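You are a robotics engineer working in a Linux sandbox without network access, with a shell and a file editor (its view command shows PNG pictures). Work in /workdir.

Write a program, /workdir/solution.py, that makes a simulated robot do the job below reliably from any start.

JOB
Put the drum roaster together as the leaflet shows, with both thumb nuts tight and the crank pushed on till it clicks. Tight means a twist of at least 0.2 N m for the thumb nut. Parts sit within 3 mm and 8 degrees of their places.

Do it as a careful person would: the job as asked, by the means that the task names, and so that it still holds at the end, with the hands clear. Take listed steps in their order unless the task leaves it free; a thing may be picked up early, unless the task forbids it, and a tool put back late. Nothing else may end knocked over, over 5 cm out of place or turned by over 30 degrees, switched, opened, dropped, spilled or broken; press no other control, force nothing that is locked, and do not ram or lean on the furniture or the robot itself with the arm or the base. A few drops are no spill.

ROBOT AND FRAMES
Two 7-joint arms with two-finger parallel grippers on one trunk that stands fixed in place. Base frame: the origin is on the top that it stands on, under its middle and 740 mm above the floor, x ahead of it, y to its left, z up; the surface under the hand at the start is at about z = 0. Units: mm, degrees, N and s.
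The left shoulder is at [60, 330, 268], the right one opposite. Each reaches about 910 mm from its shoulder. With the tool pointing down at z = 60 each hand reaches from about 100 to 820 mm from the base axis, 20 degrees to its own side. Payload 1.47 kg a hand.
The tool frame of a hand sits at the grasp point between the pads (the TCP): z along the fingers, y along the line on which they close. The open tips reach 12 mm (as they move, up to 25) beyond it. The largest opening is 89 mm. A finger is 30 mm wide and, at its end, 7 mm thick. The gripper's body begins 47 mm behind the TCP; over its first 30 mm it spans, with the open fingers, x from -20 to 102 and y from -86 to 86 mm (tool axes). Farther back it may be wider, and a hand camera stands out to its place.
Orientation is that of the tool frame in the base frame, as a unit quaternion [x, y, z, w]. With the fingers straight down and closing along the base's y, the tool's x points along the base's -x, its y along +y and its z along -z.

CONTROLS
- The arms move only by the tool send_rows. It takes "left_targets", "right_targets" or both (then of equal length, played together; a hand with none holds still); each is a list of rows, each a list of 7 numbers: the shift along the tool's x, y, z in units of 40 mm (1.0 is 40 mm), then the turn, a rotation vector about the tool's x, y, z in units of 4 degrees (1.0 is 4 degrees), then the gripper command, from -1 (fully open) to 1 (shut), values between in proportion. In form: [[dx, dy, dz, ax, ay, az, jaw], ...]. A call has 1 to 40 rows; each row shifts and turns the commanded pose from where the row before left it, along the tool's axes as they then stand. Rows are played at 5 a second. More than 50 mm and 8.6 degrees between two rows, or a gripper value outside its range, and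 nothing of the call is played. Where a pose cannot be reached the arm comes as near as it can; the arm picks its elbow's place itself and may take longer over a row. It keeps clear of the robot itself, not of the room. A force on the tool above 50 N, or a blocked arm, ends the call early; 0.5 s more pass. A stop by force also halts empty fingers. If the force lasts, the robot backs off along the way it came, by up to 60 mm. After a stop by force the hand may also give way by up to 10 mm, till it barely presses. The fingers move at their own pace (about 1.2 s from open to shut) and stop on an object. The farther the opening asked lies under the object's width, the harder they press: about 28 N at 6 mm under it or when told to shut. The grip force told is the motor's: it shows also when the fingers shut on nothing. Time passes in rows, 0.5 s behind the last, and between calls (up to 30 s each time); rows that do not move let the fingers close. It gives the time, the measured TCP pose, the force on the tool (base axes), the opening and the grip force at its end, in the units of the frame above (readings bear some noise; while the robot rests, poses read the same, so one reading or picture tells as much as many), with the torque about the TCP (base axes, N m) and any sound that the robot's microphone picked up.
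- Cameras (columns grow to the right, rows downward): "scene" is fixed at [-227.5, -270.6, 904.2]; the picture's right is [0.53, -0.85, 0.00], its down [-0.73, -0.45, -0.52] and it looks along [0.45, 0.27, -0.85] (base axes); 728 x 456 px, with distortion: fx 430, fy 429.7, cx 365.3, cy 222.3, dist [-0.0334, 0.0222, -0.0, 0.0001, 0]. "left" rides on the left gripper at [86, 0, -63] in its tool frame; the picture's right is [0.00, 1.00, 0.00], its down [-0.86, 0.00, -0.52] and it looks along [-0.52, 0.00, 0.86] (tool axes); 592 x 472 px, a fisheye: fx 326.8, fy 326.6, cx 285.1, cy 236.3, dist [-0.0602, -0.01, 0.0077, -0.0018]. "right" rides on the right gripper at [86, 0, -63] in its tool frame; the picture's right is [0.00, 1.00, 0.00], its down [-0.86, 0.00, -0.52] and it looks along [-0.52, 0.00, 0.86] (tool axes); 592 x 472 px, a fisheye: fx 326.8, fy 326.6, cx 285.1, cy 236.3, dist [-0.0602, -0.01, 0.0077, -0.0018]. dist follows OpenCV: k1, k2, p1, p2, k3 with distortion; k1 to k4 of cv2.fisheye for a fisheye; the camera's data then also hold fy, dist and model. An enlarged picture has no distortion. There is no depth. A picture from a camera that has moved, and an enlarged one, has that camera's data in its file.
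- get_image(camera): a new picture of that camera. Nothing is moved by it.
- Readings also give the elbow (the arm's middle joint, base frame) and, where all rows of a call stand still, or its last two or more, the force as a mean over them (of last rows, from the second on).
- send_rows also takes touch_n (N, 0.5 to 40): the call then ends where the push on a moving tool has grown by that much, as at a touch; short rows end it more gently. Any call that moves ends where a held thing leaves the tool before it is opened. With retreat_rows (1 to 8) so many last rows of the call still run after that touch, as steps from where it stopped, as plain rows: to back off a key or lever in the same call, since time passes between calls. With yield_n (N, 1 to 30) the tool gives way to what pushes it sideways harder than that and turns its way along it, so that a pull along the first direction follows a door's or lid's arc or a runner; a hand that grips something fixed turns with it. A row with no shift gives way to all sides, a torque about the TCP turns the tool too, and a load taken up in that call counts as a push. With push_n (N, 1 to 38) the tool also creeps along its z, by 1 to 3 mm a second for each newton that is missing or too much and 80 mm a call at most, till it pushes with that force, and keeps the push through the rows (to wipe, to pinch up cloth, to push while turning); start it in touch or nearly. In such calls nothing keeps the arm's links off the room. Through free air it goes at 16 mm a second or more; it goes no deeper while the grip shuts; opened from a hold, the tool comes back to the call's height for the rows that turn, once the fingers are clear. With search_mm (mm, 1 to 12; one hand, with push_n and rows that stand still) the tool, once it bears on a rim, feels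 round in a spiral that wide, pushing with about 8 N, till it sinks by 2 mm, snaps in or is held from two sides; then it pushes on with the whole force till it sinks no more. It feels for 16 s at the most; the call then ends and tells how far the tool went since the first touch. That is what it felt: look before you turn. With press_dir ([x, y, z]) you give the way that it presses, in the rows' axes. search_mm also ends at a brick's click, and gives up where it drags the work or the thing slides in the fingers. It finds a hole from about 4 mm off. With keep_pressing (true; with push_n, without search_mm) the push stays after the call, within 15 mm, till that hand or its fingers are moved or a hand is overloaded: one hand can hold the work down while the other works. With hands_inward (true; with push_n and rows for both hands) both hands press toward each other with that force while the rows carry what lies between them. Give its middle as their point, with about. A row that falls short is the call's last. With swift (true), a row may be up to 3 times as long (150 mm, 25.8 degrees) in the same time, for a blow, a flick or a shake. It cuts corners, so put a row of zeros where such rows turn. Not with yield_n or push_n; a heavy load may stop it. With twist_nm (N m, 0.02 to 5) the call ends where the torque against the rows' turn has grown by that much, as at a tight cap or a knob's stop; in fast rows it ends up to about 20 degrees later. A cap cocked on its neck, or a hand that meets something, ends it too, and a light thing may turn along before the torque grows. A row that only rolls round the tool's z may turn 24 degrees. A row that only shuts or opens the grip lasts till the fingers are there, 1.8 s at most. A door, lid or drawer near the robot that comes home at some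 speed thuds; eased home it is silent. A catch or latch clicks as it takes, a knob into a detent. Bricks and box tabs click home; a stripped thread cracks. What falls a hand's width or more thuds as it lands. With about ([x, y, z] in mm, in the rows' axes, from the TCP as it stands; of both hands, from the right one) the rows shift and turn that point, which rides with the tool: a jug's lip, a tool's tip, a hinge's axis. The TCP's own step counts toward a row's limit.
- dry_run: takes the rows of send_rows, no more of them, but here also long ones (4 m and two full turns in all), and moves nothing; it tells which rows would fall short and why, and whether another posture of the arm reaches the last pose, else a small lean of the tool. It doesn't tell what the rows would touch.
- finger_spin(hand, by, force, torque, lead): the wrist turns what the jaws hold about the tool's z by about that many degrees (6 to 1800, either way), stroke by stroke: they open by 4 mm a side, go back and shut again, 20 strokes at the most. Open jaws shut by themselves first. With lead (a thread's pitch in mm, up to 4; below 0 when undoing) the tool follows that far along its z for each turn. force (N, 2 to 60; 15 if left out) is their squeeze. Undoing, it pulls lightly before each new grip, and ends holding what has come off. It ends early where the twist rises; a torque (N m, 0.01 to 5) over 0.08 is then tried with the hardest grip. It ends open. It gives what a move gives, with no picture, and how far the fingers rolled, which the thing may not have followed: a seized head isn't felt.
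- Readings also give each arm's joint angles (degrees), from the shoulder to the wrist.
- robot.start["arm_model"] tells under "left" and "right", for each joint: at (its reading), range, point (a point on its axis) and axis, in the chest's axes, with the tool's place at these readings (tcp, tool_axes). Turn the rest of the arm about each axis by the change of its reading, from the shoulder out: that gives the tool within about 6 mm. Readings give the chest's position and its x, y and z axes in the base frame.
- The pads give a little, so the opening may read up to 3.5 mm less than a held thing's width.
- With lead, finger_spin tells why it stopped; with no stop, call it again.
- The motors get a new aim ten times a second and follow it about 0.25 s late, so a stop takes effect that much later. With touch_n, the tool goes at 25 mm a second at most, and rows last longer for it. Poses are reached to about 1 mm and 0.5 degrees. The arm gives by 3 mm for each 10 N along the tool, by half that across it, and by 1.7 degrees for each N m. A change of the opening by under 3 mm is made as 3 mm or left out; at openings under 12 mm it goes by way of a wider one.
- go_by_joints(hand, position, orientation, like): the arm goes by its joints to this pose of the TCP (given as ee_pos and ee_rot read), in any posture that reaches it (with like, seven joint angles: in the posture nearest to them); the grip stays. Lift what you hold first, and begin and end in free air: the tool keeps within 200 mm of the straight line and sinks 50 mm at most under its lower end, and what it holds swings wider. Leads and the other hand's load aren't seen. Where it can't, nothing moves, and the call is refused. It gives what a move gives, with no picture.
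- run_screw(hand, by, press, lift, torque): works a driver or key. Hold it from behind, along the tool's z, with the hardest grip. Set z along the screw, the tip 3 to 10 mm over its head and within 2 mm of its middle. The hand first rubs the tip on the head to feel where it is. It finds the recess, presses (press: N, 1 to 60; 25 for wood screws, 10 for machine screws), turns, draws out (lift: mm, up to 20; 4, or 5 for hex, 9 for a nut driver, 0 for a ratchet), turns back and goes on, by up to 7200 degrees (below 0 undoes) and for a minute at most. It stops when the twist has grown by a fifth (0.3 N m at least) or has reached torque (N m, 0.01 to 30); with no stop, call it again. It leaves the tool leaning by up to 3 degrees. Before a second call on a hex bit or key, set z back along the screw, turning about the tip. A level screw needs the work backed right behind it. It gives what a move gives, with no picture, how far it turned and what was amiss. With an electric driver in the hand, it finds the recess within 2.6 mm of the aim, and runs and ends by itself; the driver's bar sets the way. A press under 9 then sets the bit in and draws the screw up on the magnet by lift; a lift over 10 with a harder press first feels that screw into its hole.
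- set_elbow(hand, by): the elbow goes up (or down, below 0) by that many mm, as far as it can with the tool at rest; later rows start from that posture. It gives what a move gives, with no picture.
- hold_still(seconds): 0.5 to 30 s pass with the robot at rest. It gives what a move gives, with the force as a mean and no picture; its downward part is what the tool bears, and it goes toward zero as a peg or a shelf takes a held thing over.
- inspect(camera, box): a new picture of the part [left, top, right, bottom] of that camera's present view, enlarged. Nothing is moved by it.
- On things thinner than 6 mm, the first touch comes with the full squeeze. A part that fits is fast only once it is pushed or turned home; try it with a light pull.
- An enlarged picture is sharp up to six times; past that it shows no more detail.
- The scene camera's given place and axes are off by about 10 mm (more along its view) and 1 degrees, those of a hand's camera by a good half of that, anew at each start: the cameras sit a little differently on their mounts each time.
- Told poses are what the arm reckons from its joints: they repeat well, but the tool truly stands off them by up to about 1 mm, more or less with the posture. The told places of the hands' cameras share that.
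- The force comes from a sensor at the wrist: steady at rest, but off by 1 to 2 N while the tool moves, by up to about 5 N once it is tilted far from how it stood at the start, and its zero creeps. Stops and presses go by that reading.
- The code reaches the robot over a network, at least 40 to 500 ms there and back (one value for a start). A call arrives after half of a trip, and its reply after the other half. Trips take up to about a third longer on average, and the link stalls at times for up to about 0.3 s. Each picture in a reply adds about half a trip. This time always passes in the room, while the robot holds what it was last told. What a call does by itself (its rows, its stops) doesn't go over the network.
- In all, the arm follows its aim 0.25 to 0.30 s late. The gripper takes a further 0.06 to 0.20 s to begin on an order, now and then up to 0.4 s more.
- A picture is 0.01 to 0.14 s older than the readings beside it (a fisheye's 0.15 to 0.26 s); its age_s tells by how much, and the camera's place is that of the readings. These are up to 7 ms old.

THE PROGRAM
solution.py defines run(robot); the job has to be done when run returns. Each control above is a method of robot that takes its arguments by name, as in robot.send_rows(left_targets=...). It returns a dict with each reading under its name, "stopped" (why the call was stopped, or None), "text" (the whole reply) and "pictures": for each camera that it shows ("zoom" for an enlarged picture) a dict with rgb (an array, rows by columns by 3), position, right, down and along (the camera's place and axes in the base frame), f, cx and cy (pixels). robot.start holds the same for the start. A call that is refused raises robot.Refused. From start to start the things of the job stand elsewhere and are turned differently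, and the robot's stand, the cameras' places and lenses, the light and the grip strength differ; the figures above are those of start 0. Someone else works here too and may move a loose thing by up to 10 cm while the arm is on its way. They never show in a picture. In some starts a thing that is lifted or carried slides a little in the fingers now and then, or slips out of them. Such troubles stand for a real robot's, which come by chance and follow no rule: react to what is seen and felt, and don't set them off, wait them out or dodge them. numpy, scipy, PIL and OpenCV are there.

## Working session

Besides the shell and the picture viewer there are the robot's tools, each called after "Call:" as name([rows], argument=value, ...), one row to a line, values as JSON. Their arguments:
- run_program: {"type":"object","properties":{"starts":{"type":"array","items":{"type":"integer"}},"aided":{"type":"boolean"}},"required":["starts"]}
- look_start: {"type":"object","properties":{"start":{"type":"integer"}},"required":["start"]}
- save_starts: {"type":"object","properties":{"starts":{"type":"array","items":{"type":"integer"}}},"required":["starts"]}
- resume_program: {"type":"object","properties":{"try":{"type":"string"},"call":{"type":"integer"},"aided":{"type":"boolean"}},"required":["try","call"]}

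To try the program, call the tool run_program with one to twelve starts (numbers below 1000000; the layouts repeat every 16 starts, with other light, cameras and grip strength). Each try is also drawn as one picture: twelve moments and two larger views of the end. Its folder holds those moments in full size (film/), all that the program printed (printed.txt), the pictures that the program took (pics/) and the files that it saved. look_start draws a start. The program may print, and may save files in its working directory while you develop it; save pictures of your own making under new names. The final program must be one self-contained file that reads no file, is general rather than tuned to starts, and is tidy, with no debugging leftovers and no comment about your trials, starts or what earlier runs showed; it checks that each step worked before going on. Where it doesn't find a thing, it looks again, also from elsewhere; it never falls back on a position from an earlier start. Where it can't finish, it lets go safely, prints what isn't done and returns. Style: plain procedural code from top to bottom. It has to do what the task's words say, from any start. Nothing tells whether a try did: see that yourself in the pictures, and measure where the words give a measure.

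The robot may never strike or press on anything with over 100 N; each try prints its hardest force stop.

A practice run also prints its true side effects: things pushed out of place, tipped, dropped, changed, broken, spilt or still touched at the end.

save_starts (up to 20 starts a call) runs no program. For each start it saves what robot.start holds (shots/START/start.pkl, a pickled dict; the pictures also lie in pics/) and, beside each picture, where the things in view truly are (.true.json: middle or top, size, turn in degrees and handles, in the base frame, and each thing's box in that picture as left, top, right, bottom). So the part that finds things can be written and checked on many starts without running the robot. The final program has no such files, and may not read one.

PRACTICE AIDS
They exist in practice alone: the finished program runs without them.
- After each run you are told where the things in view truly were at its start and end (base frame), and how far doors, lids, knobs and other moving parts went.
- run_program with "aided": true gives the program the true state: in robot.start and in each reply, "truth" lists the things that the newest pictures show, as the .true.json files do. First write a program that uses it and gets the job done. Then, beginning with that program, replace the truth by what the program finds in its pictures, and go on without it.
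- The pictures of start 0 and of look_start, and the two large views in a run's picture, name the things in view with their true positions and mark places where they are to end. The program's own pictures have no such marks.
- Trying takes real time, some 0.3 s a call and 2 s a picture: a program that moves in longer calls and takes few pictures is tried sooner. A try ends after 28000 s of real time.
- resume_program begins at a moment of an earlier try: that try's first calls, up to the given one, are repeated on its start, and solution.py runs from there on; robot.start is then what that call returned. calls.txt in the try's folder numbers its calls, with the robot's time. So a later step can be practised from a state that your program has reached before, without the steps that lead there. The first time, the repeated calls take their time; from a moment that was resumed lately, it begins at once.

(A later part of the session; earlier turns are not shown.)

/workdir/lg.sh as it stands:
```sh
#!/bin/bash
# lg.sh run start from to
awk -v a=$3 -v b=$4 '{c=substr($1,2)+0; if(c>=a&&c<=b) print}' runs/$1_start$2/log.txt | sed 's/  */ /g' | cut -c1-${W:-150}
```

```bash
cd /workdir && cat src/f_handling.py
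```

```text
# ---------------------------------------------------------------- choosing grasps
# A hold is a spot between the fingertips in the part's frame, the hand's yaws there and the part's width.
# A grasp is the tool's pose in the part's frame, that width, and the part's axis that is to point up afterwards.

ALL_ROUND = np.arange(0, 360, 20)
SYMMETRY = {"pan": (0, 180), "cap": (0, 180), "burner": ALL_ROUND, "ring": ALL_ROUND, "nut": ALL_ROUND}
ROLLS = {"drum": (0, 15, -15, 30, -30), "burner": (0, 15, -15), "ring": (0, 15, -15)}
FITTING_HOLDS = {
    "pan": [((0, 0, 4.5), (90,), 50)],
    "burner": [((0, 0, 12), (90,), 42)],
    "ring": [((0, 0, 3.5), (90,), 34.8)],
    "screen": [((0, 11.7, 70), (0, 180), 2.6)],
    "drum": [((69, 0, -5.5), (180,), 22), ((-69, 0, -5.5), (0,), 22)],
    "cap": [((0, 0, 2.5), (180,), 54)],
    "nut": [((0, 0, 3.5), (90,), 25)],
    "crank": [((23.5, 0, -8.5), (0, 180), 22)],
}
OTHER_HOLDS = {
    "pan": [((x, 0, 3), (0, 180), 58) for x in (0, 25)] + [((53.8, 0, 5), (90, 270), 2.4), ((21.5, 0, 4.5), (90, 270), 7)],
    "burner": [((0, 0, 22), (90,), 42)],
    "ring": [((0, 0, 11), (90,), 34.8)],
    "screen": [((x, 11.7, 70), (0, 180), 2.6) for x in (-35, 35)] + [((x, -8, 70), (90, 270), 2.6) for x in (-60.7, 60.7)],
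    "cap": [((0, 0, 2.5), (90,), 16), ((0, 14, 8), (90, 270), 16)],
    "nut": [((0, 0, 8), (90,), 25)],
    "crank": [((30, 54, -8.5), (0, 180), 21), ((10.5, 0, -8.5), (90, 270), 21), ((30, 54, -8.5), (90, 270), 58)],
}
TOPPLED_HOLDS = {  # a point between the fingers, the part's axis along which they close, and its width there
    "pan": [((x, 0, 9), 1, 58) for x in (-30, 30)] + [((x, 0, 21.5), 0, 2.4) for x in (-53.6, 53.6)],
    "burner": [((0, 0, 17), 1, 42), ((0, 0, 20.5), 2, 41)],
    "ring": [((0, 0, 9), 1, 34.8), ((0, 0, 9), 2, 18)],
    "screen": [((x, -9, 70), 0, 2.6) for x in (-60.5, 60.5)],
    "cap": [((0, 0, 7), 1, 54)] + [((0, y, 7), axis, width) for y in (-16, 16) for axis, width in ((0, 16), (2, 14))],
    "nut": [((0, 0, 9), 1, 25), ((0, 0, 7), 2, 14)],
    "crank": [((35, 54, 0), 1, 21)],
}
HOVER, PLAY = 70.0, 12.0


def toppled(thing):
    """The crank can be fitted from either of its flat sides; the other parts have to be upright."""
    side = upward(thing)[2]
    return side == 0 or side < 0 and thing["kind"] != "crank"


def upright_grasps(thing, holds, lean):
    """Grasps of an upright part, with the low corner of the fingertips close to each hold's spot."""
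    up, corner = upward(thing), 12 * np.clip(lean / 30, -1, 1)
    lift = (15 - abs(corner)) * np.sin(np.radians(abs(lean)))
    return [(np.diag([1, 1, up[2], 1]) @ raised(downward(spot, yaw, lean), lift) @ frame((corner, 0, -tip_depth(width)))
             @ np.diag([1, up[2], 1, 1]), width, up) for spot, yaws, width in holds for yaw in yaws]


def toppled_grasps(thing, lean, turning):
    """Grasps of a toppled part. For turning it by a quarter, the fingertips stay off the bench before and after."""
    kind, up, grasps = thing["kind"], upward(thing), []
    cos, sin = np.cos(np.radians(lean)), np.sin(np.radians(abs(lean)))
    for (point, axis, width), sign in itertools.product(TOPPLED_HOLDS[kind], (1, -1)):
        aside = sign * np.cross(AXES[axis], up)
        if aside.any() and (aside[2] > up[2] or not turning):
            plane = np.c_[up, aside]
            floors = ((SHAPES[kind]["edges"][:, :3] - point) @ plane).min(0) + (1.5, -1.5 if turning else -99)
            tip = point + plane @ np.maximum((-8 * cos, -8 * sin), floors + (15 * sin, 15 * cos))
            x, z = np.copysign(1, lean) * plane @ (sin, -cos), plane @ (-cos, -sin)
            tool = np.r_[np.c_[x, np.cross(z, x), z, tip - tip_depth(width) * z], [(0, 0, 0, 1)]]
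            grasps.append((tool, width, aside if turning else up))
    return grasps


def load_of(plan):
    return plan["thing"]["kind"], plan["grip"]


def graspable(kind, tool, width):
    """Whether the open fingers pass a part, and their pads get hold of more than its very edge."""
    part, hand = {"kind": kind, "pose": inverse(tool)}, hand_shape(round(width + PLAY))
    points, tips = points_of(part), hand["skin"][hand["skin"][:, 2] > 10]
    touched = points[(abs(points[:, 0]) < 15) & (abs(abs(points[:, 1]) - width / 2) < 0.8)]
    return (distances(hand["solids"], points).min() > 0.8 and not hidden(solids_of(part), tips, -1e5 * AXES[2]).any()
            and (len(touched) == 0 or touched[:, 2].min() < tip_depth(width) - 3.5))


def way_out(plan, tool, scene):
    """The room for lifting a grasped part, and the sidestep that it needs first where something overhangs it."""
    def room(aside, back):
        return hand_clearance(shifted(tool, aside) @ frame((0, 0, -back)), plan["width"], scene, load_of(plan))

    ways, allowance = [], 4 - min(room((0, 0, 0), 0), 0)
    for length, turn in [(0, 0), *itertools.product((7, 16), range(0, 360, 45))]:
        aside = transform(frame(rz=turn), (length, 0, 0))
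        if not length or ways[0][0] < 3 and room(aside + (0, 0, 3), 0) > 0:
            ways.append((min(room(aside, back) for back in (HOVER / 3, HOVER / 1.5, HOVER)) + allowance, aside))
    return max(ways, key=lambda way: min(way[0], 6))


def pick_clearance(plan, pose, scene):
    """How much room there is to come down on a part at a pose, and to lift it."""
    hand, opening = plan["hand"], plan["width"] + PLAY
    poses = [pose @ inverse(plan["grip"]) @ frame((0, 0, -back)) for back in np.linspace(HOVER, 0, 4)]
    least = hand_clearance(poses[-1], opening, scene)
    if least > 0:
        least = line_clearance(hand, poses, opening, scene)
    if least > 0:
        room, aside = way_out(plan, poses[-1], scene)
        least = min(least, room, 3 if aside.any() else room)
    return least


def alike_poses(thing):
    """The poses in which a part looks the same as it does, each with the angle by which that slants the hand."""
    kind, pose = thing["kind"], thing["pose"]
    if kind != "drum" and upward(thing)[2]:
        return [(pose @ frame(rz=spin), 0) for spin in SYMMETRY.get(kind, (0,))]
    return [(pose @ (frame(rx=roll) if kind == "drum" else frame(rz=roll)), abs(roll)) for roll in ROLLS.get(kind, (0,))]


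def by_merit(plans, bonus=0):
    return sorted((plan | {"merit": plan["merit"] + bonus} for plan in plans), key=lambda plan: -plan["merit"])


def failures(hand, tool):
    return sum(tried_hand == hand and max(gap(tried, tool)) < 12 for tried_hand, tried in state["tried"])


def plans_for(thing, grasps, seat=None):
    """The ways to pick a part up, roomiest first. With a seat, only those in which the hand can reach that too."""
    plans = []
    for hand in HANDS:
        scene = surroundings(hand, thing, parked=True)
        for tool, width, up in grasps:
            if seat is None and not graspable(thing["kind"], tool, width):
                continue
            if seat is not None and any(posture(hand, raised(seat @ tool, z)) is None for z in (0, 100)):
                continue
            for origin, slant in alike_poses(thing):
                plan = {"thing": thing, "hand": hand, "grip": inverse(tool), "tool": tool, "width": width, "up": up,
                        "origin": origin}
                room = pick_clearance(plan, origin, scene)
                if room > 0.4:
                    joints = posture(hand, origin @ tool)
                    strain = 99 if joints is None else abs(joints[3] - 135) / 15 + max(0, abs(joints[6]) - 110) / 20
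                    risk = 5 * (room < 2) + slant / 3 + 8 * failures(hand, origin @ tool)
                    plans.append(plan | {"merit": min(room, 15) - strain - risk})
    return by_merit(plans)


def useful_plans(thing, seat):
    """The ways to pick a part up that suit its seat or, if it has toppled, that turn it."""
    if toppled(thing):
        return by_merit(plans_for(thing, toppled_grasps(thing, 60, True) + toppled_grasps(thing, -30, True)), 3)
    seat = seat @ frame(rx=90 - 90 * upward(thing)[2])
    grasps = upright_grasps(thing, FITTING_HOLDS[thing["kind"]], 0)
    return [plan | {"seat": seat} for plan in plans_for(thing, grasps, state["stand"]["pose"] @ seat)]


def any_plans(thing, enough):
    """Ways to pick a part up in any hold, with the hand leaning and off the middle no more than it must."""
    holds, plans = FITTING_HOLDS[thing["kind"]] + OTHER_HOLDS.get(thing["kind"], []), []
    for shift, lean in itertools.product((0, 10, -10), (0, 15, -15, 25, -25, 35, -35, 45, -45, 55)):
        if not any(plan["merit"] > enough - abs(shift) / 2 for plan in plans):
            grasps = toppled_grasps(thing, lean, False) if toppled(thing) else upright_grasps(thing, holds, lean)
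            grasps = [(shifted(tool, shift * np.cross(tool[:3, 1], up)), width, up) for tool, width, up in grasps]
            plans += by_merit(plans_for(thing, grasps), -abs(lean) / 8 - abs(shift) / 5)
    return by_merit(plans)


def open_poses(plan, up):
    """Poses on the bench for a part with the given axis up, with plenty of room around them, nearest first."""
    thing, shoulder = plan["thing"], state["arms"][plan["hand"]]["shoulder"]
    tilted = plan["origin"][:3, :3] @ up
    turn = np.cross(tilted, AXES[2]) * angle_between(tilted, AXES[2]) / max(np.hypot(*tilted[:2]), 1e-9)
    lying = thing | {"pose": grounded(thing["kind"], twist(np.r_[0, 0, 0, turn]) @ plan["origin"])}
    middle = middle_of(lying) * (1, 1, 0)
    size = np.linalg.norm((points_of(lying) - middle) * (1, 1, 0.5 * toppled(lying)), axis=1).max()
    places = level_grid((110, *kit_area()[1:]), 3, 24).reshape(-1, 3)
    solids = [solid for o in state["things"] if o is not thing for solid in solids_of(o)]
    bare = map_coordinates(10 * distance_transform_edt(state["heights"] == 0), (places[:, :2] - ROOM[::2]).T / 10, order=1)
    room = np.min([distances(solids, places), distances(solids, places + (0, 0, 50)), bare - 40], 0)
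    places = places[(room > size + 25) & (abs(np.linalg.norm((places - shoulder)[:, :2], axis=1) - 425) < 175)]
    places = sorted(places, key=lambda place: np.linalg.norm(place - plan["origin"][:3, 3]))
    return [frame((*place[:2], 0), rz=turn) @ shifted(lying["pose"], -middle)
            for place in places[:30] + places[30::6] for turn in (0, 45, -45, 90, -90, 135, -135, 180)]


def better_place(plan, seat):
    """A pose on the bench where a held part can be put down and then taken in a useful way; None if there is none."""
    thing = plan["thing"]
    pose, present = thing["pose"], state["things"]
    scene, places = surroundings(plan["hand"], thing, parked=True), open_poses(plan, plan["up"])
    state["things"] = present + [{"kind": kind, "pose": seat_of(kind)} for kind in ("screen", "drum") if loose(kind)]
    try:
        for place in places:
            thing["pose"] = place
            if pick_clearance(plan, raised(place, 3), scene) > 11 and any(p["merit"] > 8 for p in useful_plans(thing, seat)):
                return place
    finally:
        thing["pose"], state["things"] = pose, present
    return None


def first_workable(plans, seat):
    """The first plan that leads to the seat or to a better place on the bench; None if there is none."""
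    for plan in plans:
        if "seat" in plan:
            return plan
        place = better_place(plan, seat)
        if place is not None:
            return plan | {"place": place}
    return None


def top_spots(thing):
    """A few level spots on top of a part, spread all over it."""
    points = points_of(thing)
    (x0, y0, _), (x1, y1, top) = points.min(0), points.max(0)
    spots = level_grid((x0 - 3, x1 + 4, y0 - 3, y1 + 4), 0, 2)
    for level in np.arange(top % 1 + 0.6, top):
        inside = distances(solids_of(thing), (spots * (1, 1, 0) + (0, 0, level)).reshape(-1, 3)) < 0
        spots[inside.reshape(spots.shape[:2]), 2] = level
    spots = spots[(spots[..., 2] > 0) & (cv2.morphologyEx(spots[..., 2], cv2.MORPH_GRADIENT, np.ones((3, 3))) < 1.5)]
    chosen = list(np.linalg.norm(spots - middle_of(thing) - (0, 0, 100), axis=1).argsort()[:1])
    while chosen and cdist(spots, spots[chosen]).min(1).max() > 8 + 2 * len(chosen):
        chosen.append(cdist(spots, spots[chosen]).min(1).argmax())
    return spots[chosen]


def slides(thing, scene):
    """The level shifts that take a part into the open without a collision, each with the room that it gains."""
    def depth(shift):
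        moved = thing | {"pose": shifted(thing["pose"], shift + (0, 0, 1.5))}
        return min(0, distances(scene["solids"], points_of(moved)).min(), distances(solids_of(moved), scene["points"]).min())

    def openness(shift):
        column = middle_of(thing) + shift + [(0, 0, z) for z in (0, 40, 90)]
        return np.minimum(distances(scene["solids"], column), clutter_gaps(column)).clip(0, 80).mean()

    shifts = [transform(frame(rz=turn), (length, 0, 0)) for length in (30, 60, 100) for turn in range(0, 360, 15)]
    return [(shift, openness(shift) - openness(0 * shift)) for shift in shifts
            if all(depth(share * shift) > depth(0 * shift) - 1.5 for share in np.linspace(0, 1, 15))]


def drag_plans(thing):
    """Ways to slide a part out of a nook under the tips of the shut fingers."""
    plans, spots, back = [], top_spots(thing), frame((0, 0, -HOVER))
    slants = [(lean, 0) for lean in (0, 15, -15, 30, -30, 45, 60)] + list(itertools.product((-20, 5, 30), (-38, 38)))
    for hand in HANDS:
        scene = surroundings(hand, thing, parked=True)
        best_slides = sorted(slides(thing, scene), key=lambda slide: -slide[1])
        for spot, yaw, (lean, roll) in itertools.product(spots, ALL_ROUND, slants):
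            low_corner = np.sign([lean, -roll]) * (15, 7)
            tool = downward(spot, yaw, lean) @ frame(rx=roll) @ frame((*low_corner, -tip_depth(0)))
            if hand_clearance(tool, 0, scene) < 2 or line_clearance(hand, [tool @ back, tool], 0, scene) < 2:
                continue
            for shift, gain in best_slides:
                way = [shifted(tool, share * shift) for share in np.linspace(0, 1, 6)]
                if gain > 8 and all(hand_clearance(pose, 0, scene) > 2 for pose in way[:0:-1]):
                    room = line_clearance(hand, [tool @ back, *way, way[-1] @ back], 0, scene)
                    if room > 2:
                        plans.append({"thing": thing, "hand": hand, "press": tool, "slide": shift,
                                      "merit": min(room, 8) + gain / 8 - abs(lean) / 20 - 8 * failures(hand, tool)})
                        break
    return by_merit(plans)


def choose_plan(things, seat):
    """A useful way to pick one of the parts up, or else one to move it to a better place first."""
    useful = by_merit([plan for thing in things for plan in useful_plans(thing, seat)[:5]])
    plan, is_drum = first_workable([plan for plan in useful if plan["merit"] > 0], seat), things[0]["kind"] == "drum"
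    if plan is None:
        moves = by_merit([plan for thing in things for plan in any_plans(thing, 9)[:6]], -30 if is_drum else -2)
        plan = first_workable(by_merit([plan for plan in useful if plan["merit"] <= 0] + moves), seat)
    if not is_drum and (plan is None or plan["merit"] < -14):
        plan = (by_merit([drag for thing in things for drag in drag_plans(thing)]) + [plan])[0]
    if plan is None:
        forget(things[0])
        raise Trouble(f"there is no room to grasp the {things[0]['kind']}")
    return plan


# ---------------------------------------------------------------- picking up and putting down

def blockers_for(thing):
    return [solid for o in state["things"] if o is not thing and gap(o["pose"], thing["pose"])[0] < 350
            for solid in solids_of(o)]


def sight(hand, thing, slack):
    """Measure closely where a part stands, within slack mm of where it was."""
    view = close_view(hand, points_of(thing), slack + 6)
    pose, support = on_bench(thing, [view], slack, blockers_for(thing))
    print("  sight", thing["kind"], untwist(inverse(thing["pose"]) @ pose).round(2), round(support, 2))  # dev
    if support < 0.38:
        raise Trouble(f"the {thing['kind']} is not where it was")
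    thing["pose"] = pose


def take_hold(plan):
    hand, thing, width = plan["hand"], plan["thing"], plan["width"]

    def tool(back):
        return thing["pose"] @ plan["tool"] @ frame((0, 0, -back))

    state["tried"].append((hand, tool(0)))
    park(other(hand))
    set_opening(hand, width + PLAY)
    travel(hand, tool(HOVER))
    state["plan"] = plan
    for back, slack in ((25, 9), (0, 3)):
        sight(hand, thing, slack)
        if feel(hand, tool(back), 6, 5) or gap(tool_pose(hand), tool(back))[0] > 3:
            raise Trouble(f"the fingers did not get to the {thing['kind']}")
    if thing["kind"] == "drum":
        glide(hand, tool(0) @ frame((-4, 0, 0)), 1.5)  # up to its end face, so that the fingers pass the post's pins
    set_opening(hand, 0)
    if not max(width - 3.5, 0.5) < opening_of(hand) < width + 2:
        raise Trouble(f"the {thing['kind']} was not grasped properly")
    grip = inverse(plan["tool"])
    plan.update(held=True, grip=shifted(grip, (inverse(tool_pose(hand)) @ thing["pose"] - grip)[:3, 3] * (1, 0, 1)))


def pick_up(plan):
    hand, plan["thing"]["pose"] = plan["hand"], plan["origin"]
    take_hold(plan)
    plan["origin"], aside = plan["thing"]["pose"], way_out(plan, tool_pose(hand), surroundings(hand, plan["thing"]))[1]
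    start = shifted(tool_pose(hand), aside)
    glide(hand, raised(start, 3 if aside.any() else 8), 4)
    glide(hand, start @ frame((0, 0, -HOVER)), 15)
    check_grip(plan)


def holding(plan):
    return plan.get("held") and opening_of(plan["hand"]) > plan["width"] / 4


def measure_grip(plan, view=None):
    """Measure how the part sits in the hand, where it may have slid. Tells whether it was seen there."""
    hand, thing = plan["hand"], plan["thing"]
    kind, tool = thing["kind"], tool_pose(hand)
    thing["pose"] = tool @ plan["grip"]
    views, blockers = [view or close_view(hand, points_of(thing), 16)], blockers_for(thing)
    pads = tool @ frame((0, 0, tip_depth(plan["width"]) - 6), rx=90)
    pose, support = fit(kind, thing["pose"], views, (0.7, 0.5, 0.5, 0.5, 1, 1.5), (2, 1.2, 0.8, 0.5), blockers, pads)
    for shift, turn in ((4.5, 9), (12, 24), (12, 90)):
        if support < (0.35 if turn == 90 else 0.8):
            slid = match(kind, thing["pose"], views, (span(shift, 1.5), span(shift, 1.5), [0]), span(turn, 3), blockers, pads)
            slid, slid_support = fit(kind, slid, views, (2, 2, 0.5, 0.5, 1, 3), (2, 1.2, 0.8, 0.5), blockers, pads)
            if slid_support > support + 0.08:
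                pose, support = slid, slid_support
    print("  grip", kind, untwist(inverse(pads) @ pose @ inverse(thing["pose"]) @ pads).round(2), round(support, 2))  # dev
    if support > 0.35:
        thing["pose"], plan["grip"] = pose, inverse(tool) @ pose
    return support > 0.35


def check_grip(plan, view=None):
    kind = plan["thing"]["kind"]
    if not holding(plan) or not measure_grip(plan, view):
        raise Trouble(f"the {kind} has slipped")
    if max(gap(inverse(plan["grip"]), plan["tool"])) > 12:
        raise Trouble(f"the {kind} has slid too far in the fingers")


def let_go(plan, back):
    hand, plan["held"] = plan["hand"], False
    set_opening(hand, opening_of(hand) + 5)
    glide(hand, tool_pose(hand) @ frame((0, 0, -back)), 15)


def put_down(plan, place):
    hand, thing = plan["hand"], plan["thing"]
    travel(hand, raised(place, 3) @ inverse(plan["grip"]) @ frame((0, 0, -HOVER)), load_of(plan), thing)
    measure_grip(plan)
    tool = place @ inverse(plan["grip"])
    if not feel(hand, raised(tool, 6), 6, 5):
        feel(hand, raised(tool, -8), 3, 1)
    if not holding(plan):
        raise Trouble(f"the {thing['kind']} has slipped")
    thing["pose"] = place
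    let_go(plan, HOVER)
    sight(hand, thing, 6)
    map_clutter([])
    state["plan"] = None


def set_aside(plan):
    """Put a held part back where it came from, or else on an open place. Tells whether it stands there."""
    places = open_poses(plan, upward({"pose": plan["origin"]}))
    return any(holding(plan) and attempt(put_down, plan, place) for place in [plan["origin"]] + places[::19])


def drag(plan):
    hand, thing, tool = plan["hand"], plan["thing"], plan["press"]
    state["tried"].append((hand, tool))
    park(other(hand))
    set_opening(hand, 0)
    travel(hand, tool @ frame((0, 0, -HOVER)))
    state["plan"] = plan
    if not (feel(hand, raised(tool, 4), 5, 5) or feel(hand, raised(tool, -8), 2.5, 1)) or gap(tool_pose(hand), tool)[0] > 8:
        raise Trouble(f"the fingers did not get to the {thing['kind']}")
    send(hand, rows_to(hand, shifted(tool_pose(hand), plan["slide"]), 3), push_n=4, press_dir=(-tool[2, :3]).tolist())
    thing["pose"] = shifted(thing["pose"], plan["slide"])
    glide(hand, raised(tool_pose(hand), 6), 3)
    back_off(hand)
    state["plan"] = None


def back_off(hand):
    """Open the fingers a little and draw the hand back till it is clear of everything."""
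    set_opening(hand, opening_of(hand) + 5)
    for _ in range(4):
        if tool_pose(hand)[2, 3] < 130 or hand_clearance(tool_pose(hand), opening_of(hand), surroundings(hand)) < 15:
            glide(hand, tool_pose(hand) @ frame((0, 0, -40)), 15)
```

```bash
cd /workdir && cat src/g_job.py src/e_survey.py
```

```text
# ---------------------------------------------------------------- the assembly

AXIS = POST_TOP + 0.5
STEPS = [  # the part, its seat on the stand, how far from that it starts to engage, and from how high it comes
    ("pan", frame(), 7, 150),
    ("burner", frame((0, 0, 3)), 7, 140),
    ("ring", frame((0, 0, 36)), 10, 115),
    ("screen", frame((0, 43.3, 0)), 16, 90),
    ("drum", frame((0, 0, AXIS)), 16, 90),
    ("cap", frame((-POST_X, 0, POST_TOP), rz=180), 28.5, 70),
    ("cap", frame((POST_X, 0, POST_TOP)), 28.5, 70),
    ("nut", frame((-POST_X, PIN_Y, POST_TOP + 14), rz=-90), 14.5, 60),
    ("nut", frame((POST_X, PIN_Y, POST_TOP + 14), rz=90), 14.5, 60),
    ("crank", frame((101, 0, AXIS)), 18, 50),
]
SEATED_FORMS = {"crank": "hub"}  # the crank's arm swings down once it is let go
SETBACKS, VAIN_SEARCHES = 20, 3


def steps_left():
    return STEPS[sum("seated" in thing for thing in state["things"]):]


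def seat_of(kind):
    return state["stand"]["pose"] @ next(step[1] for step in STEPS if step[0] == kind)


def seat_tool(plan, seat, offset):
    return state["stand"]["pose"] @ frame(offset) @ seat @ inverse(plan["grip"])


def offset_from(plan, seat):
    return (inverse(state["stand"]["pose"]) @ tool_pose(plan["hand"]) @ plan["grip"] - seat)[:3, 3]


def along_stand(hand, offset):
    return shifted(tool_pose(hand), state["stand"]["pose"][:3, :3] @ offset)


def line_up(plan, seat, offset):
    """Bring the held part to an offset from its seat, and measure it and the stand in one picture."""
    hand, thing, stand = plan["hand"], plan["thing"], state["stand"]
    if gap(tool_pose(hand), seat_tool(plan, seat, offset))[0] > 3:
        glide(hand, seat_tool(plan, seat, offset), 15)
    thing["pose"] = tool_pose(hand) @ plan["grip"]
    view = close_view(hand, np.r_[points_of(thing), points_of(thing | {"pose": stand["pose"] @ seat})], 25)
    check_grip(plan, view)
    pose, support = fit("stand", stand[hand], [view], (0.7, 0.7, 0.5, 0.01, 0.01, 0.1), (2, 1.2, 0.8, 0.5),
                        blockers_for(stand), stand[hand] @ frame(seat[:3, 3]))
    print("  stand", untwist(inverse(stand[hand]) @ pose).round(2), round(support, 2))  # dev
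    stand["pose"] = pose if support > 0.3 else stand[hand]


def slide_in(plan, seat, entry, way=AXES[2], stop=0.0, gently=False):
    """Feel the held part onto its seat against the given way, till it is at most stop mm short of it.

    Where it catches, the hand feels round for the opening or, if it has to be gentle, steps aside.
    """
    hand = plan["hand"]

    def short():
        return offset_from(plan, seat) @ way - stop

    for _ in range(3):
        line_up(plan, seat, way * (entry + 14))
        settle(hand, seat_tool(plan, seat, way * (entry + 3)))
        before, unloaded = [np.inf], reading(hand, "wrist_force")
        for force, step in [(3, 1)] * 5 if gently else [(6, 2)] + [(12, 1)] * 7:
            before.append(short())
            feel(hand, along_stand(hand, -way * (short() + 4)), force, step)
            print("  felt", offset_from(plan, seat))  # dev
            if gently and short() > 2:
                push = (reading(hand, "wrist_force") - unloaded)[:2]
                glide(hand, shifted(tool_pose(hand), (*push / max(1, np.linalg.norm(push)), 2)), 2)
            elif short() > max(2, before[-2] - 1.5):
                press = tool_pose(hand)[:3, :3].T @ state["stand"]["pose"][:3, :3] @ -way
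                send(hand, still_rows(hand, 3), push_n=10, search_mm=3, press_dir=press.tolist())
                relax(hand)
                print("  searched", offset_from(plan, seat))  # dev
            if short() < 2:
                measure_grip(plan)
                break
        print("  seated", offset_from(plan, seat))  # dev
        if short() < 2.5 and holding(plan):
            return
        glide(hand, along_stand(hand, way * (entry + 14 - stop - short())), 4)
    raise Trouble(f"the {plan['thing']['kind']} does not go onto its seat")


def lay_drum(plan, seat, entry):
    """The hubs go down between the posts till the fingertips, which reach just under the axis, meet a post."""
    under_axis = tip_depth(plan["width"]) - inverse(plan["grip"])[2, 3]
    slide_in(plan, seat, entry, stop=max(0, under_axis), gently=True)


def screw_on(plan, seat, entry):
    hand = plan["hand"]
    if offset_from(plan, seat)[2] > 8:
        slide_in(plan, seat, entry, stop=6.5)
    height = offset_from(plan, seat) * AXES[2]
    plan.update(held=False, grip=inverse(plan["tool"]))
    if max(gap(tool_pose(hand), seat_tool(plan, seat, height))) > 1.8:
        set_opening(hand, plan["width"] + PLAY)
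        settle(hand, seat_tool(plan, seat, height))
    for _ in range(6):
        stopped = note(state["robot"].finger_spin(hand=hand, by=1800, lead=1.0, torque=0.24))["stopped"]
        print("  spun", offset_from(plan, seat))  # dev
        if stopped and "torque" not in stopped:
            raise Trouble(f"the nut could not be run down: {stopped}")
        if stopped and offset_from(plan, seat)[2] < 3:
            note(state["robot"].finger_spin(hand=hand, by=90, lead=1.0, torque=0.4))
            return
    raise Trouble("the nut does not come tight")


def push_on(plan, seat, entry):
    hand, state["sounds"] = plan["hand"], ""
    if offset_from(plan, seat)[0] > 8:
        slide_in(plan, seat, entry, AXES[0], stop=2.5)
    for force in (22, 32, 40, 40):
        if not clicked():
            feel(hand, along_stand(hand, (-15, 0, 0)), force, 0.7)
            print("  pushed", offset_from(plan, seat))  # dev
    relax(hand)
    if not clicked():
        glide(hand, along_stand(hand, (entry + 18, 0, 0)), 3)
        raise Trouble("the crank does not click")


def clicked():
    return "snap" in state["sounds"] or "click" in state["sounds"]


def in_place(plan, pose):
    distance, angle = gap(state["stand"]["pose"] @ plan["seat"], pose)
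    return distance < 3.5 and angle < 6


def finish(plan):
    """Bring a held part home, let it go, and check that it sits in its place."""
    (kind, _, entry, height), thing = steps_left()[0], plan["thing"]
    {"drum": lay_drum, "nut": screw_on, "crank": push_on}.get(kind, slide_in)(plan, plan["seat"], entry)
    thing.update(kind=SEATED_FORMS.get(kind, kind), pose=state["stand"]["pose"] @ plan["seat"])
    plan["home"] = True
    let_go(plan, height)
    view = close_view(plan["hand"], points_of(thing))
    pose, support = fit(thing["kind"], thing["pose"], [view], (1.5, 1.5, 1.5, 2, 2, 2), blockers=blockers_for(thing))
    print("  inspect", kind, untwist(inverse(thing["pose"]) @ pose).round(2), round(support, 2))  # dev
    if support < 0.4 or not in_place(plan, pose):
        raise Trouble(f"the {kind} does not sit in its place")
    thing["seated"], state["plan"] = True, None


def fetch(kind, seat):
    """Pick a part up in the way that its seat needs, after moving or turning it where that is necessary."""
    for _ in range(8):
        if not loose(kind):
            search_for(kind)
        in_the_way = [thing for thing in loose(kind) if gap(thing["pose"], state["stand"]["pose"] @ seat)[0] < 50]
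        plan = choose_plan(in_the_way or loose(kind), seat)
        print("PLAN", kind, plan["hand"], plan.get("width"), round(plan["merit"]), "place" in plan and (plan["place"][:3, 3], plan["up"]), plan.get("slide"))  # dev
        unsure = toppled(plan["thing"]) or "slide" in plan
        if "slide" in plan:
            drag(plan)
        else:
            pick_up(plan)
            if "seat" in plan:
                return plan
            put_down(plan, plan["place"])
        if unsure:
            forget(plan["thing"])
            if not examine(kind, middle_of(plan["thing"])):
                search_for(kind)
        snapshot()  # dev
    raise Trouble(f"the {kind} cannot be taken in the way that its seat needs")


def free_hemmed_in():
    """Move the small parts that the screen and the drum, once they are on the stand, would put out of reach."""
    for thing in loose("cap") + loose("nut") + loose("crank"):
        present, seat = state["things"], inverse(state["stand"]["pose"]) @ seat_of(thing["kind"])
        state["things"] = [o | {"pose": seat_of(o["kind"])} if o["kind"] in ("screen", "drum") else o for o in present]
        later = max([plan["merit"] for plan in any_plans(thing, 0)], default=-99)
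        state["things"] = present
        plan = first_workable(any_plans(thing, 9)[:6], seat) if later <= 0 else None
        print("later", thing["kind"], round(later), plan and round(plan["merit"]))  # dev
        if plan and plan["merit"] > later + 2:
            pick_up(plan)
            put_down(plan, plan["place"])


def next_step():
    kind, seat, entry, height = steps_left()[0]
    if kind == "screen":
        free_hemmed_in()
    plan = fetch(kind, seat)
    hand, above = plan["hand"], ((entry + 14) * (kind == "crank"), 0, height)
    state["stand"]["pose"] = state["stand"][hand]
    travel(hand, seat_tool(plan, plan["seat"], above), load_of(plan), plan["thing"])
    line_up(plan, plan["seat"], above)
    finish(plan)


def lined_up(plan, pose):
    """Whether a part at a pose is on its straight way into the seat."""
    error = untwist(inverse(state["stand"]["pose"] @ plan["seat"]) @ pose)
    sideways = error[1:3] if steps_left()[0][0] == "crank" else error[:2]
    return np.linalg.norm(sideways) < 3.5 and np.linalg.norm(error[3:]) < 13


def found_on_seat(plan):
    """Look from two sides whether a part that is no longer held is on its seat, be it home, half way or askew."""
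    (kind, _, entry, _), thing = steps_left()[0], plan["thing"]
    seated = {"kind": SEATED_FORMS.get(kind, kind), "pose": state["stand"]["pose"] @ plan["seat"]}
    if np.linalg.norm((seated["pose"] - thing["pose"])[:2, 3]) > 40:
        return False
    views, blockers = views_of(middle_of(seated), 240, points_of(seated)), blockers_for(thing)
    shifts = [span(3, 1.5)] * 3
    shifts[0 if kind == "crank" else 2] = np.arange(0, entry + 4, 1.5)
    pose = match(seated["kind"], seated["pose"], views, shifts, [0], blockers)
    pose, support = fit(seated["kind"], pose, views, (2, 2, 2, 4, 4, 3), blockers=blockers)
    found = support > 0.45 and lined_up(plan, pose)
    print("on seat", kind, untwist(inverse(seated["pose"]) @ pose).round(2), round(support, 2))  # dev
    if not found and kind != "crank":
        pose, evidence = recognise_perched(seated, entry + 8, views, blockers)
        print("askew on seat", kind, untwist(inverse(seated["pose"]) @ pose).round(), round(evidence))  # dev
        found = evidence > 45
    if found:
        thing.update(seated, pose=pose)
    return found


def release(plan):
    """Put down what is still in the hand, and draw the hand back. Tells whether the part's place is known."""
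    hand, thing = plan["hand"], plan["thing"]
    send(hand, still_rows(hand, 5))
    if holding(plan) and set_aside(plan):
        return True
    if holding(plan):
        attempt(feel, hand, raised(tool_pose(hand), -tool_pose(hand)[2, 3]), 4)
    if plan.get("held"):
        thing["pose"], plan["held"] = tool_pose(hand) @ plan["grip"], False
    attempt(back_off, hand)
    return False


def recover(plan):
    """After trouble with a part: free the hand and find the part again. If it is on its seat, go on from there."""
    kind, thing, state["plan"] = steps_left()[0][0], plan["thing"], None
    if release(plan):
        return
    if "seat" not in plan or not found_on_seat(plan):
        forget(thing)
        search_for(kind if "seat" in plan else thing["kind"])
    elif in_place(plan, thing["pose"]) and (plan.get("home") or kind not in ("nut", "crank")):
        thing["seated"] = True
    elif lined_up(plan, thing["pose"]):
        state["plan"] = plan
        take_hold(plan)
        finish(plan)


def run(robot):
    setbacks = 0 if attempt(begin, robot) else SETBACKS
    while steps_left() and setbacks < SETBACKS and state["vain searches"] < VAIN_SEARCHES:
        snapshot()  # dev
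        setbacks += not (attempt(recover, state["plan"]) if state["plan"] else attempt(next_step))
    if state["plan"]:
        attempt(release, state["plan"])
    for hand in HANDS:
        attempt(park, hand)
    if steps_left():
        print("Not done:", ", ".join(step[0] for step in steps_left()))
# ---------------------------------------------------------------- getting to know the bench

def find_stand():
    """The stand's rough pose, from the first pictures or else from new ones."""
    for hand in (None, *HANDS):
        if hand and look_at(hand, (340, side_of(hand) * 80, 0), 450, (180, 120, 240), (15, 0)):
            state["views"].append(wide_view(hand))
        found = []
        for view in state["views"]:
            for pose, _ in candidates(STAND, [view], (150, 560, -400, 400), 3):
                pose = match("stand", pose, [view], (span(4, 2), span(4, 2), span(12, 4)), span(2, 2))
                found.append(fit("stand", pose, [view], (4, 4, 6, 1, 1, 2), reaches=(4, 2, 1.2)))
        pose, support = max(found, key=lambda item: item[1])
        print("stand", [round(s, 2) for _, s in found])  # dev
        if support > 0.4:
            return frame((*pose[:2, 3], PLATE), rz=heading(pose))
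    raise Trouble("the stand is nowhere to be seen")


def find_room(views):
    """Note the leaflet, and put walls where the bare bench ends behind and to the right of the stand."""
    stand = state["stand"]["pose"]
    state["things"] = [thing for thing in state["things"] if thing["kind"] != "leaflet"]
    x, y = stand[:2, 3]
    pose, score = candidates(LEAFLET, views, (x + 60, x + 320, y - 250, y + 250), 1)[0]
    if score > LEAFLET["least"]:
        state["things"].append({"kind": "leaflet", "pose": pose})
    local = level_grid((0, 900, -300, 700), -PLATE, 5)
    bare = np.zeros(local.shape[:2], np.float32)
    for view in views:
        pixels = project(view, transform(stand, local))
        bare = np.maximum(bare, sample(colour_map(view, "bare") * unobstructed(view), pixels) * in_picture(view, pixels))
    bare = cv2.morphologyEx(np.uint8(bare > 0.7), cv2.MORPH_OPEN, np.ones((7, 7))) > 0
    right, back = local[bare.sum(1) > 12, 0, 0].max(initial=300), local[0, bare.sum(0) > 12, 1].max(initial=200)
    state["walls"] = [np.array([plane]) @ inverse(stand) for plane in ((-1, 0, 0, right - 10), (0, -1, 0, back - 10))]
    print("walls", right, back, "leaflet", pose[:2, 3], heading(pose), score)  # dev


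def calibrate(hand):
    """Find how a hand's camera truly sits, by looking at the stand from all sides."""
    stand, sightings = state["stand"], []
    bearing = bearing_of(hand, stand["pose"][:3, 3])
    for yaw, lean in ((50, 30), (60, -5), (140, 10), (215, 28), (300, 10), (260, 0), (100, 20)):
        yaws = bearing + side_of(hand) * yaw + np.array([0, 20, -20])
        if len(sightings) == 5 or not look_at(hand, raised(stand["pose"], 55)[:3, 3], 320, yaws, (lean, 20)):
            continue
        state["views"].append(wide_view(hand))
        view = close_view(hand, points_of(stand), 20)
        pose = match("stand", stand["pose"], [view], (span(20, 2.5), span(20, 2.5), span(15, 5)), span(2, 2))
        pose, support = fit("stand", pose, [view], (4, 4, 6, 1, 1, 2), reaches=(5, 3, 1.5, 0.8, 0.6))
        print(hand, "cal", yaw, untwist(pose).round(2), round(support, 2))  # dev
        if support > 0.4:
            sightings.append((view, inverse(camera_pose(view)) @ pose))
    if len(sightings) < 3:
        raise Trouble(f"the {hand} camera could not be calibrated")

    def errors(values):
        back = inverse(frame(values[6:9], rz=values[9]) @ frame((0, 0, 50)))
        misfits = [untwist(back @ view["told"] @ twist(values[:6]) @ seen @ frame((0, 0, 50))) for view, seen in sightings]
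        return np.r_[(misfits / np.array([0.2, 0.2, 0.3, 0.07, 0.07, 0.05])).ravel(),
                     values[:6] / (6, 6, 10, 0.7, 0.7, 0.7), (values[8] - PLATE) / 0.7]

    result = least_squares(errors, np.r_[np.zeros(6), stand["pose"][:3, 3], heading(stand["pose"])], loss="soft_l1")
    print(hand, "mount", result.x.round(2), "worst", abs(result.fun).max().round(1))  # dev
    state["mount"][hand] = twist(result.x[:6])
    stand["pose"] = stand[hand] = frame(result.x[6:9], rz=result.x[9])


def sweep(hand):
    """Wide views of a hand's half of the bench, back to the robot's feet."""
    for x, y, yaw in ((150, 90, 180), (130, 200, 135), (230, 400, 180)):
        side = side_of(hand)
        if look_at(hand, (x, side * y, 0), 400, -side * yaw + np.array([0, 30, -30, 60, -60]), (15, 0, 30)):
            state["views"].append(wide_view(hand))


def kit_area():
    x, y = state["stand"]["pose"][:2, 3]
    return -60, x + 260, y - 540, y + 500


def take_stock(views):
    """Note the parts as they are laid out."""
    for kind, rests in RESTS.items():
        state["things"] += identify(rests[:1], views, kit_area(), 0.3)[:1 + (kind in ("cap", "nut"))]
        state["things"] += [{"kind": "drum rest", "pose": raised(drum["pose"], -DRUM_REST)}
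                            for drum in loose("drum") if kind == "drum"]


def loose(kind):
    return [thing for thing in state["things"] if thing["kind"] == kind and not thing.get("seated")]


def forget(thing):
    state["things"] = [known for known in state["things"] if known is not thing]
    state["last seen"] = thing


def map_clutter(views):
    """Narrow down where unknown things may be: a place is free as far down as bare bench was seen through it.

    Returns the heights that are left once the known things are taken out.
    """
    grid = level_grid(ROOM, 0, 10)
    for view in views:
        bare = colour_map(view, "bare") * unobstructed(view)
        for level in range(0, state["heights"].max(), 10):
            pixels = project(view, grid + (0, 0, level + 10))
            state["heights"][in_picture(view, pixels) & (sample(bare, pixels) > 0.7) & (state["heights"] > level)] = level
    heights, shoulders = state["heights"].copy(), [state["arms"][hand]["shoulder"][:2] for hand in HANDS]
    heights[(grid[..., 0] < 70) | (np.linalg.norm(grid[..., None, :2] - shoulders, axis=3).min(2) < 150)] = 0
    for thing in state["things"]:
        level = middle_of(thing)[2] if toppled(thing) else thing["pose"][2, 3]
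        heights[distances(solids_of(thing), grid.reshape(-1, 3) + (0, 0, level)).reshape(heights.shape) < 30] = 0
    state["clutter"] = np.uint8(10 * distance_transform_edt(np.arange(0, 450, 10) >= heights[..., None]).clip(0, 25))
    return heights


def views_of(point, distance, points=None):
    """Pictures of a place from two sides: wide ones, or enlarged ones of the given points."""
    views = []
    for hand in sorted(HANDS, key=lambda h: abs(np.linalg.norm((point - state["arms"][h]["shoulder"])[:2]) - 380)):
        if len(views) < 2 and attempt(park, other(hand)):
            set_opening(hand, 89)
            for yaw in (120, 240):
                yaws = bearing_of(hand, point) + yaw + np.array([0, 30, -30, 55, -55])
                if any(look_at(hand, point, distance + more, yaws, (20, 0, 35)) for more in (0, 90)):
                    views.append(wide_view(hand) if points is None else close_view(hand, points, 20))
    return views


def examine(kind, point):
    """Look closely whether a part lies at a point, and note how. Tells whether it does."""
    size = np.ptp(SHAPES[kind]["edges"][:, :3], axis=0).max() / 2
    views = views_of(point, 240, point + size * np.r_[AXES, -AXES])
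    pose, evidence = recognise(kind, point, views)
    print("examine", kind, point.round(), upward({"pose": pose}), round(angle_between(pose[:3, :3] @ upward({"pose": pose}), AXES[2])), round(evidence))  # dev
    if evidence > 25:
        state["things"].append({"kind": kind, "pose": pose})
        map_clutter([])
    return evidence > 25


def search_for(kind):
    """Look for a missing part: first where it was last seen, then all over the bench."""
    last, examined = middle_of(state["last seen"]) * (1, 1, 0), []
    spots = level_grid(np.add(kit_area(), (190, 0, 130, 0)), 0, 260).reshape(-1, 3)
    for spot in [last] + sorted(spots, key=lambda spot: np.linalg.norm(spot - last)):
        views = views_of(spot, 360)
        area = np.repeat(spot[:2].round(), 2) + (-250, 250, -250, 250)
        map_clutter(views)
        for point in map(middle_of, identify(RESTS[kind], views, area, 0.22)[:3]):
            if all(np.linalg.norm(point - before) > 20 for before in examined):
                examined.append(point)
                if examine(kind, point):
                    return
    state["vain searches"] += 1
    raise Trouble(f"the {kind} is nowhere to be seen")


def begin(robot):
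    note(robot.start)
    state.update(robot=robot, things=[], walls=[], tried=[], plan=None, jaw=dict.fromkeys(HANDS, -1.0),
                 clutter=np.full((1, 1, 1), 250), heights=np.full(level_grid(ROOM, 0, 10).shape[:2], 270),
                 mount=dict.fromkeys(HANDS, frame()), arms={hand: arm_model(robot.start, hand) for hand in HANDS},
                 lens={hand: make_view(robot.start["pictures"][hand], hand) for hand in HANDS})
    state["views"], state["vain searches"] = list(state["lens"].values()), 0
    state["stand"] = state["last seen"] = {"kind": "stand", "pose": find_stand()}
    state["things"].append(state["stand"])
    find_room(state["views"])
    for hand in HANDS:
        park(other(hand))
        calibrate(hand)
        sweep(hand)
    find_room(state["views"])
    take_stock(state["views"])
    state["heights"] = map_clutter(state["views"])
```

```bash
cd /workdir && W=260 ./lg.sh 030 49 85 115
```

```text
[85 138] grip pan [ 0. -0.02 0.41 0.03 -0.01 0.13] 0.71
[85 138] stand [ 0.41 -0.27 -0.24 -0. 0. -0.02] 0.69
[86 140] . send l 3 [350.1, -168.7, 43.8] F [-0.1, -0.1, -0.8] T [-0.01, -0.02, -0.02] w 49.2 
[87 142] . send l 8 {'touch_n': 6} [350.1, -169.5, 33.8] F [0.1, 0.1, -0.4] T [-0.06, -0.03, -0.01] w 49.2 stopped in row 8 (left hand): touch
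[87 142] felt [ 0.88 -0.25 -0.58]
[88 142] grip pan [-0.1 -0.27 -0.28 -0.02 0. 0.23] 0.75
[88 142] seated [ 0.6 -0.1 -0.32]
[89 144] TRUTH chaff pan [351.0, -170.0, 15.0] -95.0 0
[89 144] . send l 3 [350.2, -169.6, 33.8] F [0.0, -0.2, -0.2] T [0.02, -0.02, -0.01] w 53.6 
[90 148] . send l 13 [351.2, -169.6, 183.6] F [0.2, -0.1, -0.3] T [0.0, 0.02, -0.01] w 53.6 
[91 148] inspect pan [ 0.33 0.46 -0.91 0.27 0.06 -0.22] 0.83
[91 148] SNAP
[91 148] PLAN burner left 42 11 False None
[92 150] . send l 3 [351.2, -169.6, 183.5] F [0.2, -0.1, -0.2] T [0.01, 0.03, -0.01] w 53.6 
[93 154] . go_b l 0 [170.0, -163.6, 105.8] F [0.0, -0.2, -0.3] T [0.02, 0.0, -0.01] w 53.6 [ 78 16 -1 119 0 46 47] [ 77 16 0 118 0 46 47]
[94 155] . send l 2 [170.1, -163.6, 105.8] F [0.1, -0.1, -0.2] T [0.01, 0.02, -0.02] w 53.6 
[95 155] sight burner [ 0.88 -0.22 0.57 0.11 -0.03 0. ] 0.78
[96 158] . send l 10 {'touch_n': 6} [170.8, -163.4, 61.3] F [0.0, 0.0, -0.1] T [-0.02, -0.01, -0.01] w 53.6 
[97 158] sight burner [-0.18 -0.01 0.08 0.04 -0.01 0. ] 0.77
[98 160] . send l 6 {'touch_n': 6} [171.2, -162.9, 36.6] F [-0.2, -0.2, 0.1] T [0.02, -0.05, -0.02] w 53.6 
[99 162] . send l 3 [171.2, -162.9, 36.8] F [0.0, -0.1, 0.3] T [0.03, -0.01, -0.02] w 41.6 
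[100 163] held spirit burner [ 0.1 0.3 16.7 0. ] [ 171. -163. 28.]
[100 163] . send l 4 [171.0, -162.8, 44.7] F [-0.2, -0.2, -1.0] T [0.02, -0.04, -0.01] w 41.6 
[101 165] TRUTH spirit burner [184.0, -137.0, 21.0] 94.0 0
[101 165] . send l 7 [171.5, -163.0, 106.6] F [-0.3, 0.3, -0.2] T [-0.04, -0.05, -0.02] w 30.8 stopped in row 7 (left hand): the held thing left the tool; the commanded pose is now the measured one
[101 165] Trouble: the left hand did not get through: stopped in row 7 (left hand): the held thing left the tool; the commanded pose is now the measured one.
[101 165] SNAP
[102 166] . send l 5 [171.3, -163.1, 106.4] F [-0.3, -0.1, -0.2] T [0.0, -0.05, -0.02] w 0.0 
[103 168] . send l 3 [171.2, -163.1, 106.3] F [-0.2, 0.0, -0.2] T [-0.01, -0.04, -0.02] w 4.0 
[104 169] . send l 5 [171.5, -163.2, 146.8] F [-0.3, -0.2, 0.0] T [0.03, -0.04, -0.02] w 4.0 
[105 171] . send l 5 [171.3, -163.7, 186.3] F [-0.3, -0.1, -0.3] T [0.01, -0.05, -0.01] w 4.0 
[106 173] . send l 3 [176.0, -153.6, 174.0] F [5.7, 12.7, -13.2] T [0.2, -0.18, -0.05] w 84.7 the right upper arm leant on something, up to 20 N
[107 177] . go_b l 0 [215.2, -122.5, 258.1] F [0.7, 0.3, -1.1] T [-0.15, 0.18, -0.08] w 88.7 [ 59 -4 -2 123 40 62 -100] [ 57 -4 0 123 40 61 -100] the right upper arm leant on something, up to 19 N
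[108 178] . send l 2 [214.9, -122.6, 257.8] F [0.9, 0.3, -1.1] T [-0.16, 0.2, -0.08] w 88.7 
[110 182] . go_b l 0 [266.0, -192.3, 245.8] F [-0.2, -0.2, -0.3] T [0.03, -0.04, -0.01] w 88.7 [70 17 -2 92 1 71 51] [68 17 0 92 0 71 51]
[111 183] . send l 2 [266.0, -192.4, 245.6] F [-0.2, -0.1, -0.3] T [0.02, -0.04, -0.01] w 88.7 
[112 183] burner 0 [ 183.5 -136.7 -0.1 0. 0. 0. ] 1.4 0.57
[112 183] burner 90 [ 197.2 -152. 20.9 -37.8 -84.1 -37.8] 0.56 0.3
[112 183] burner 90 [ 201. -127.7 20.9 21.3 -88.2 21.3] 0.55 0.26
[112 183] burner 90 [ 168.9 -139.9 21. 126.3 -2.2 126.3] 0.55 0.25
[112 183] burner 90 [ 348.8 -223.2 30. -73.2 -66.7 -73.2] 0.36 0.37
[112 183] burner 90 [ 176.5 -119.1 21. 89.1 -54. 89.1] 0.34 0.25
[112 183] burner 90 [ 346.7 -190.5 30. 64.9 -72. 64.9] 0.33 0.31
[112 183] burner 180 [ 188.7 -139.9 40.9 -0. -180. -0. ] 1.15 0.34
[112 183] burner 180 [ 349.5 -171.8 49.9 -0. -180. -0. ] 0.86 0.49
[113 187] . send l 3 [266.1, -192.4, 245.7] F [-0.2, -0.1, -0.2] T [0.01, -0.05, -0.01] w 88.7 
[114 191] . go_b l 0 [220.2, -100.0, 158.4] F [1.0, 0.3, -0.8] T [-0.14, 0.18, -0.09] w 88.7 [ 49 0 8 134 48 49 -111] [ 57 1 0 134 48 49 -112]
[115 192] . send l 2 [220.1, -100.2, 158.5] F [1.0, 0.2, -0.8] T [-0.13, 0.19, -0.1] w 88.7 
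```

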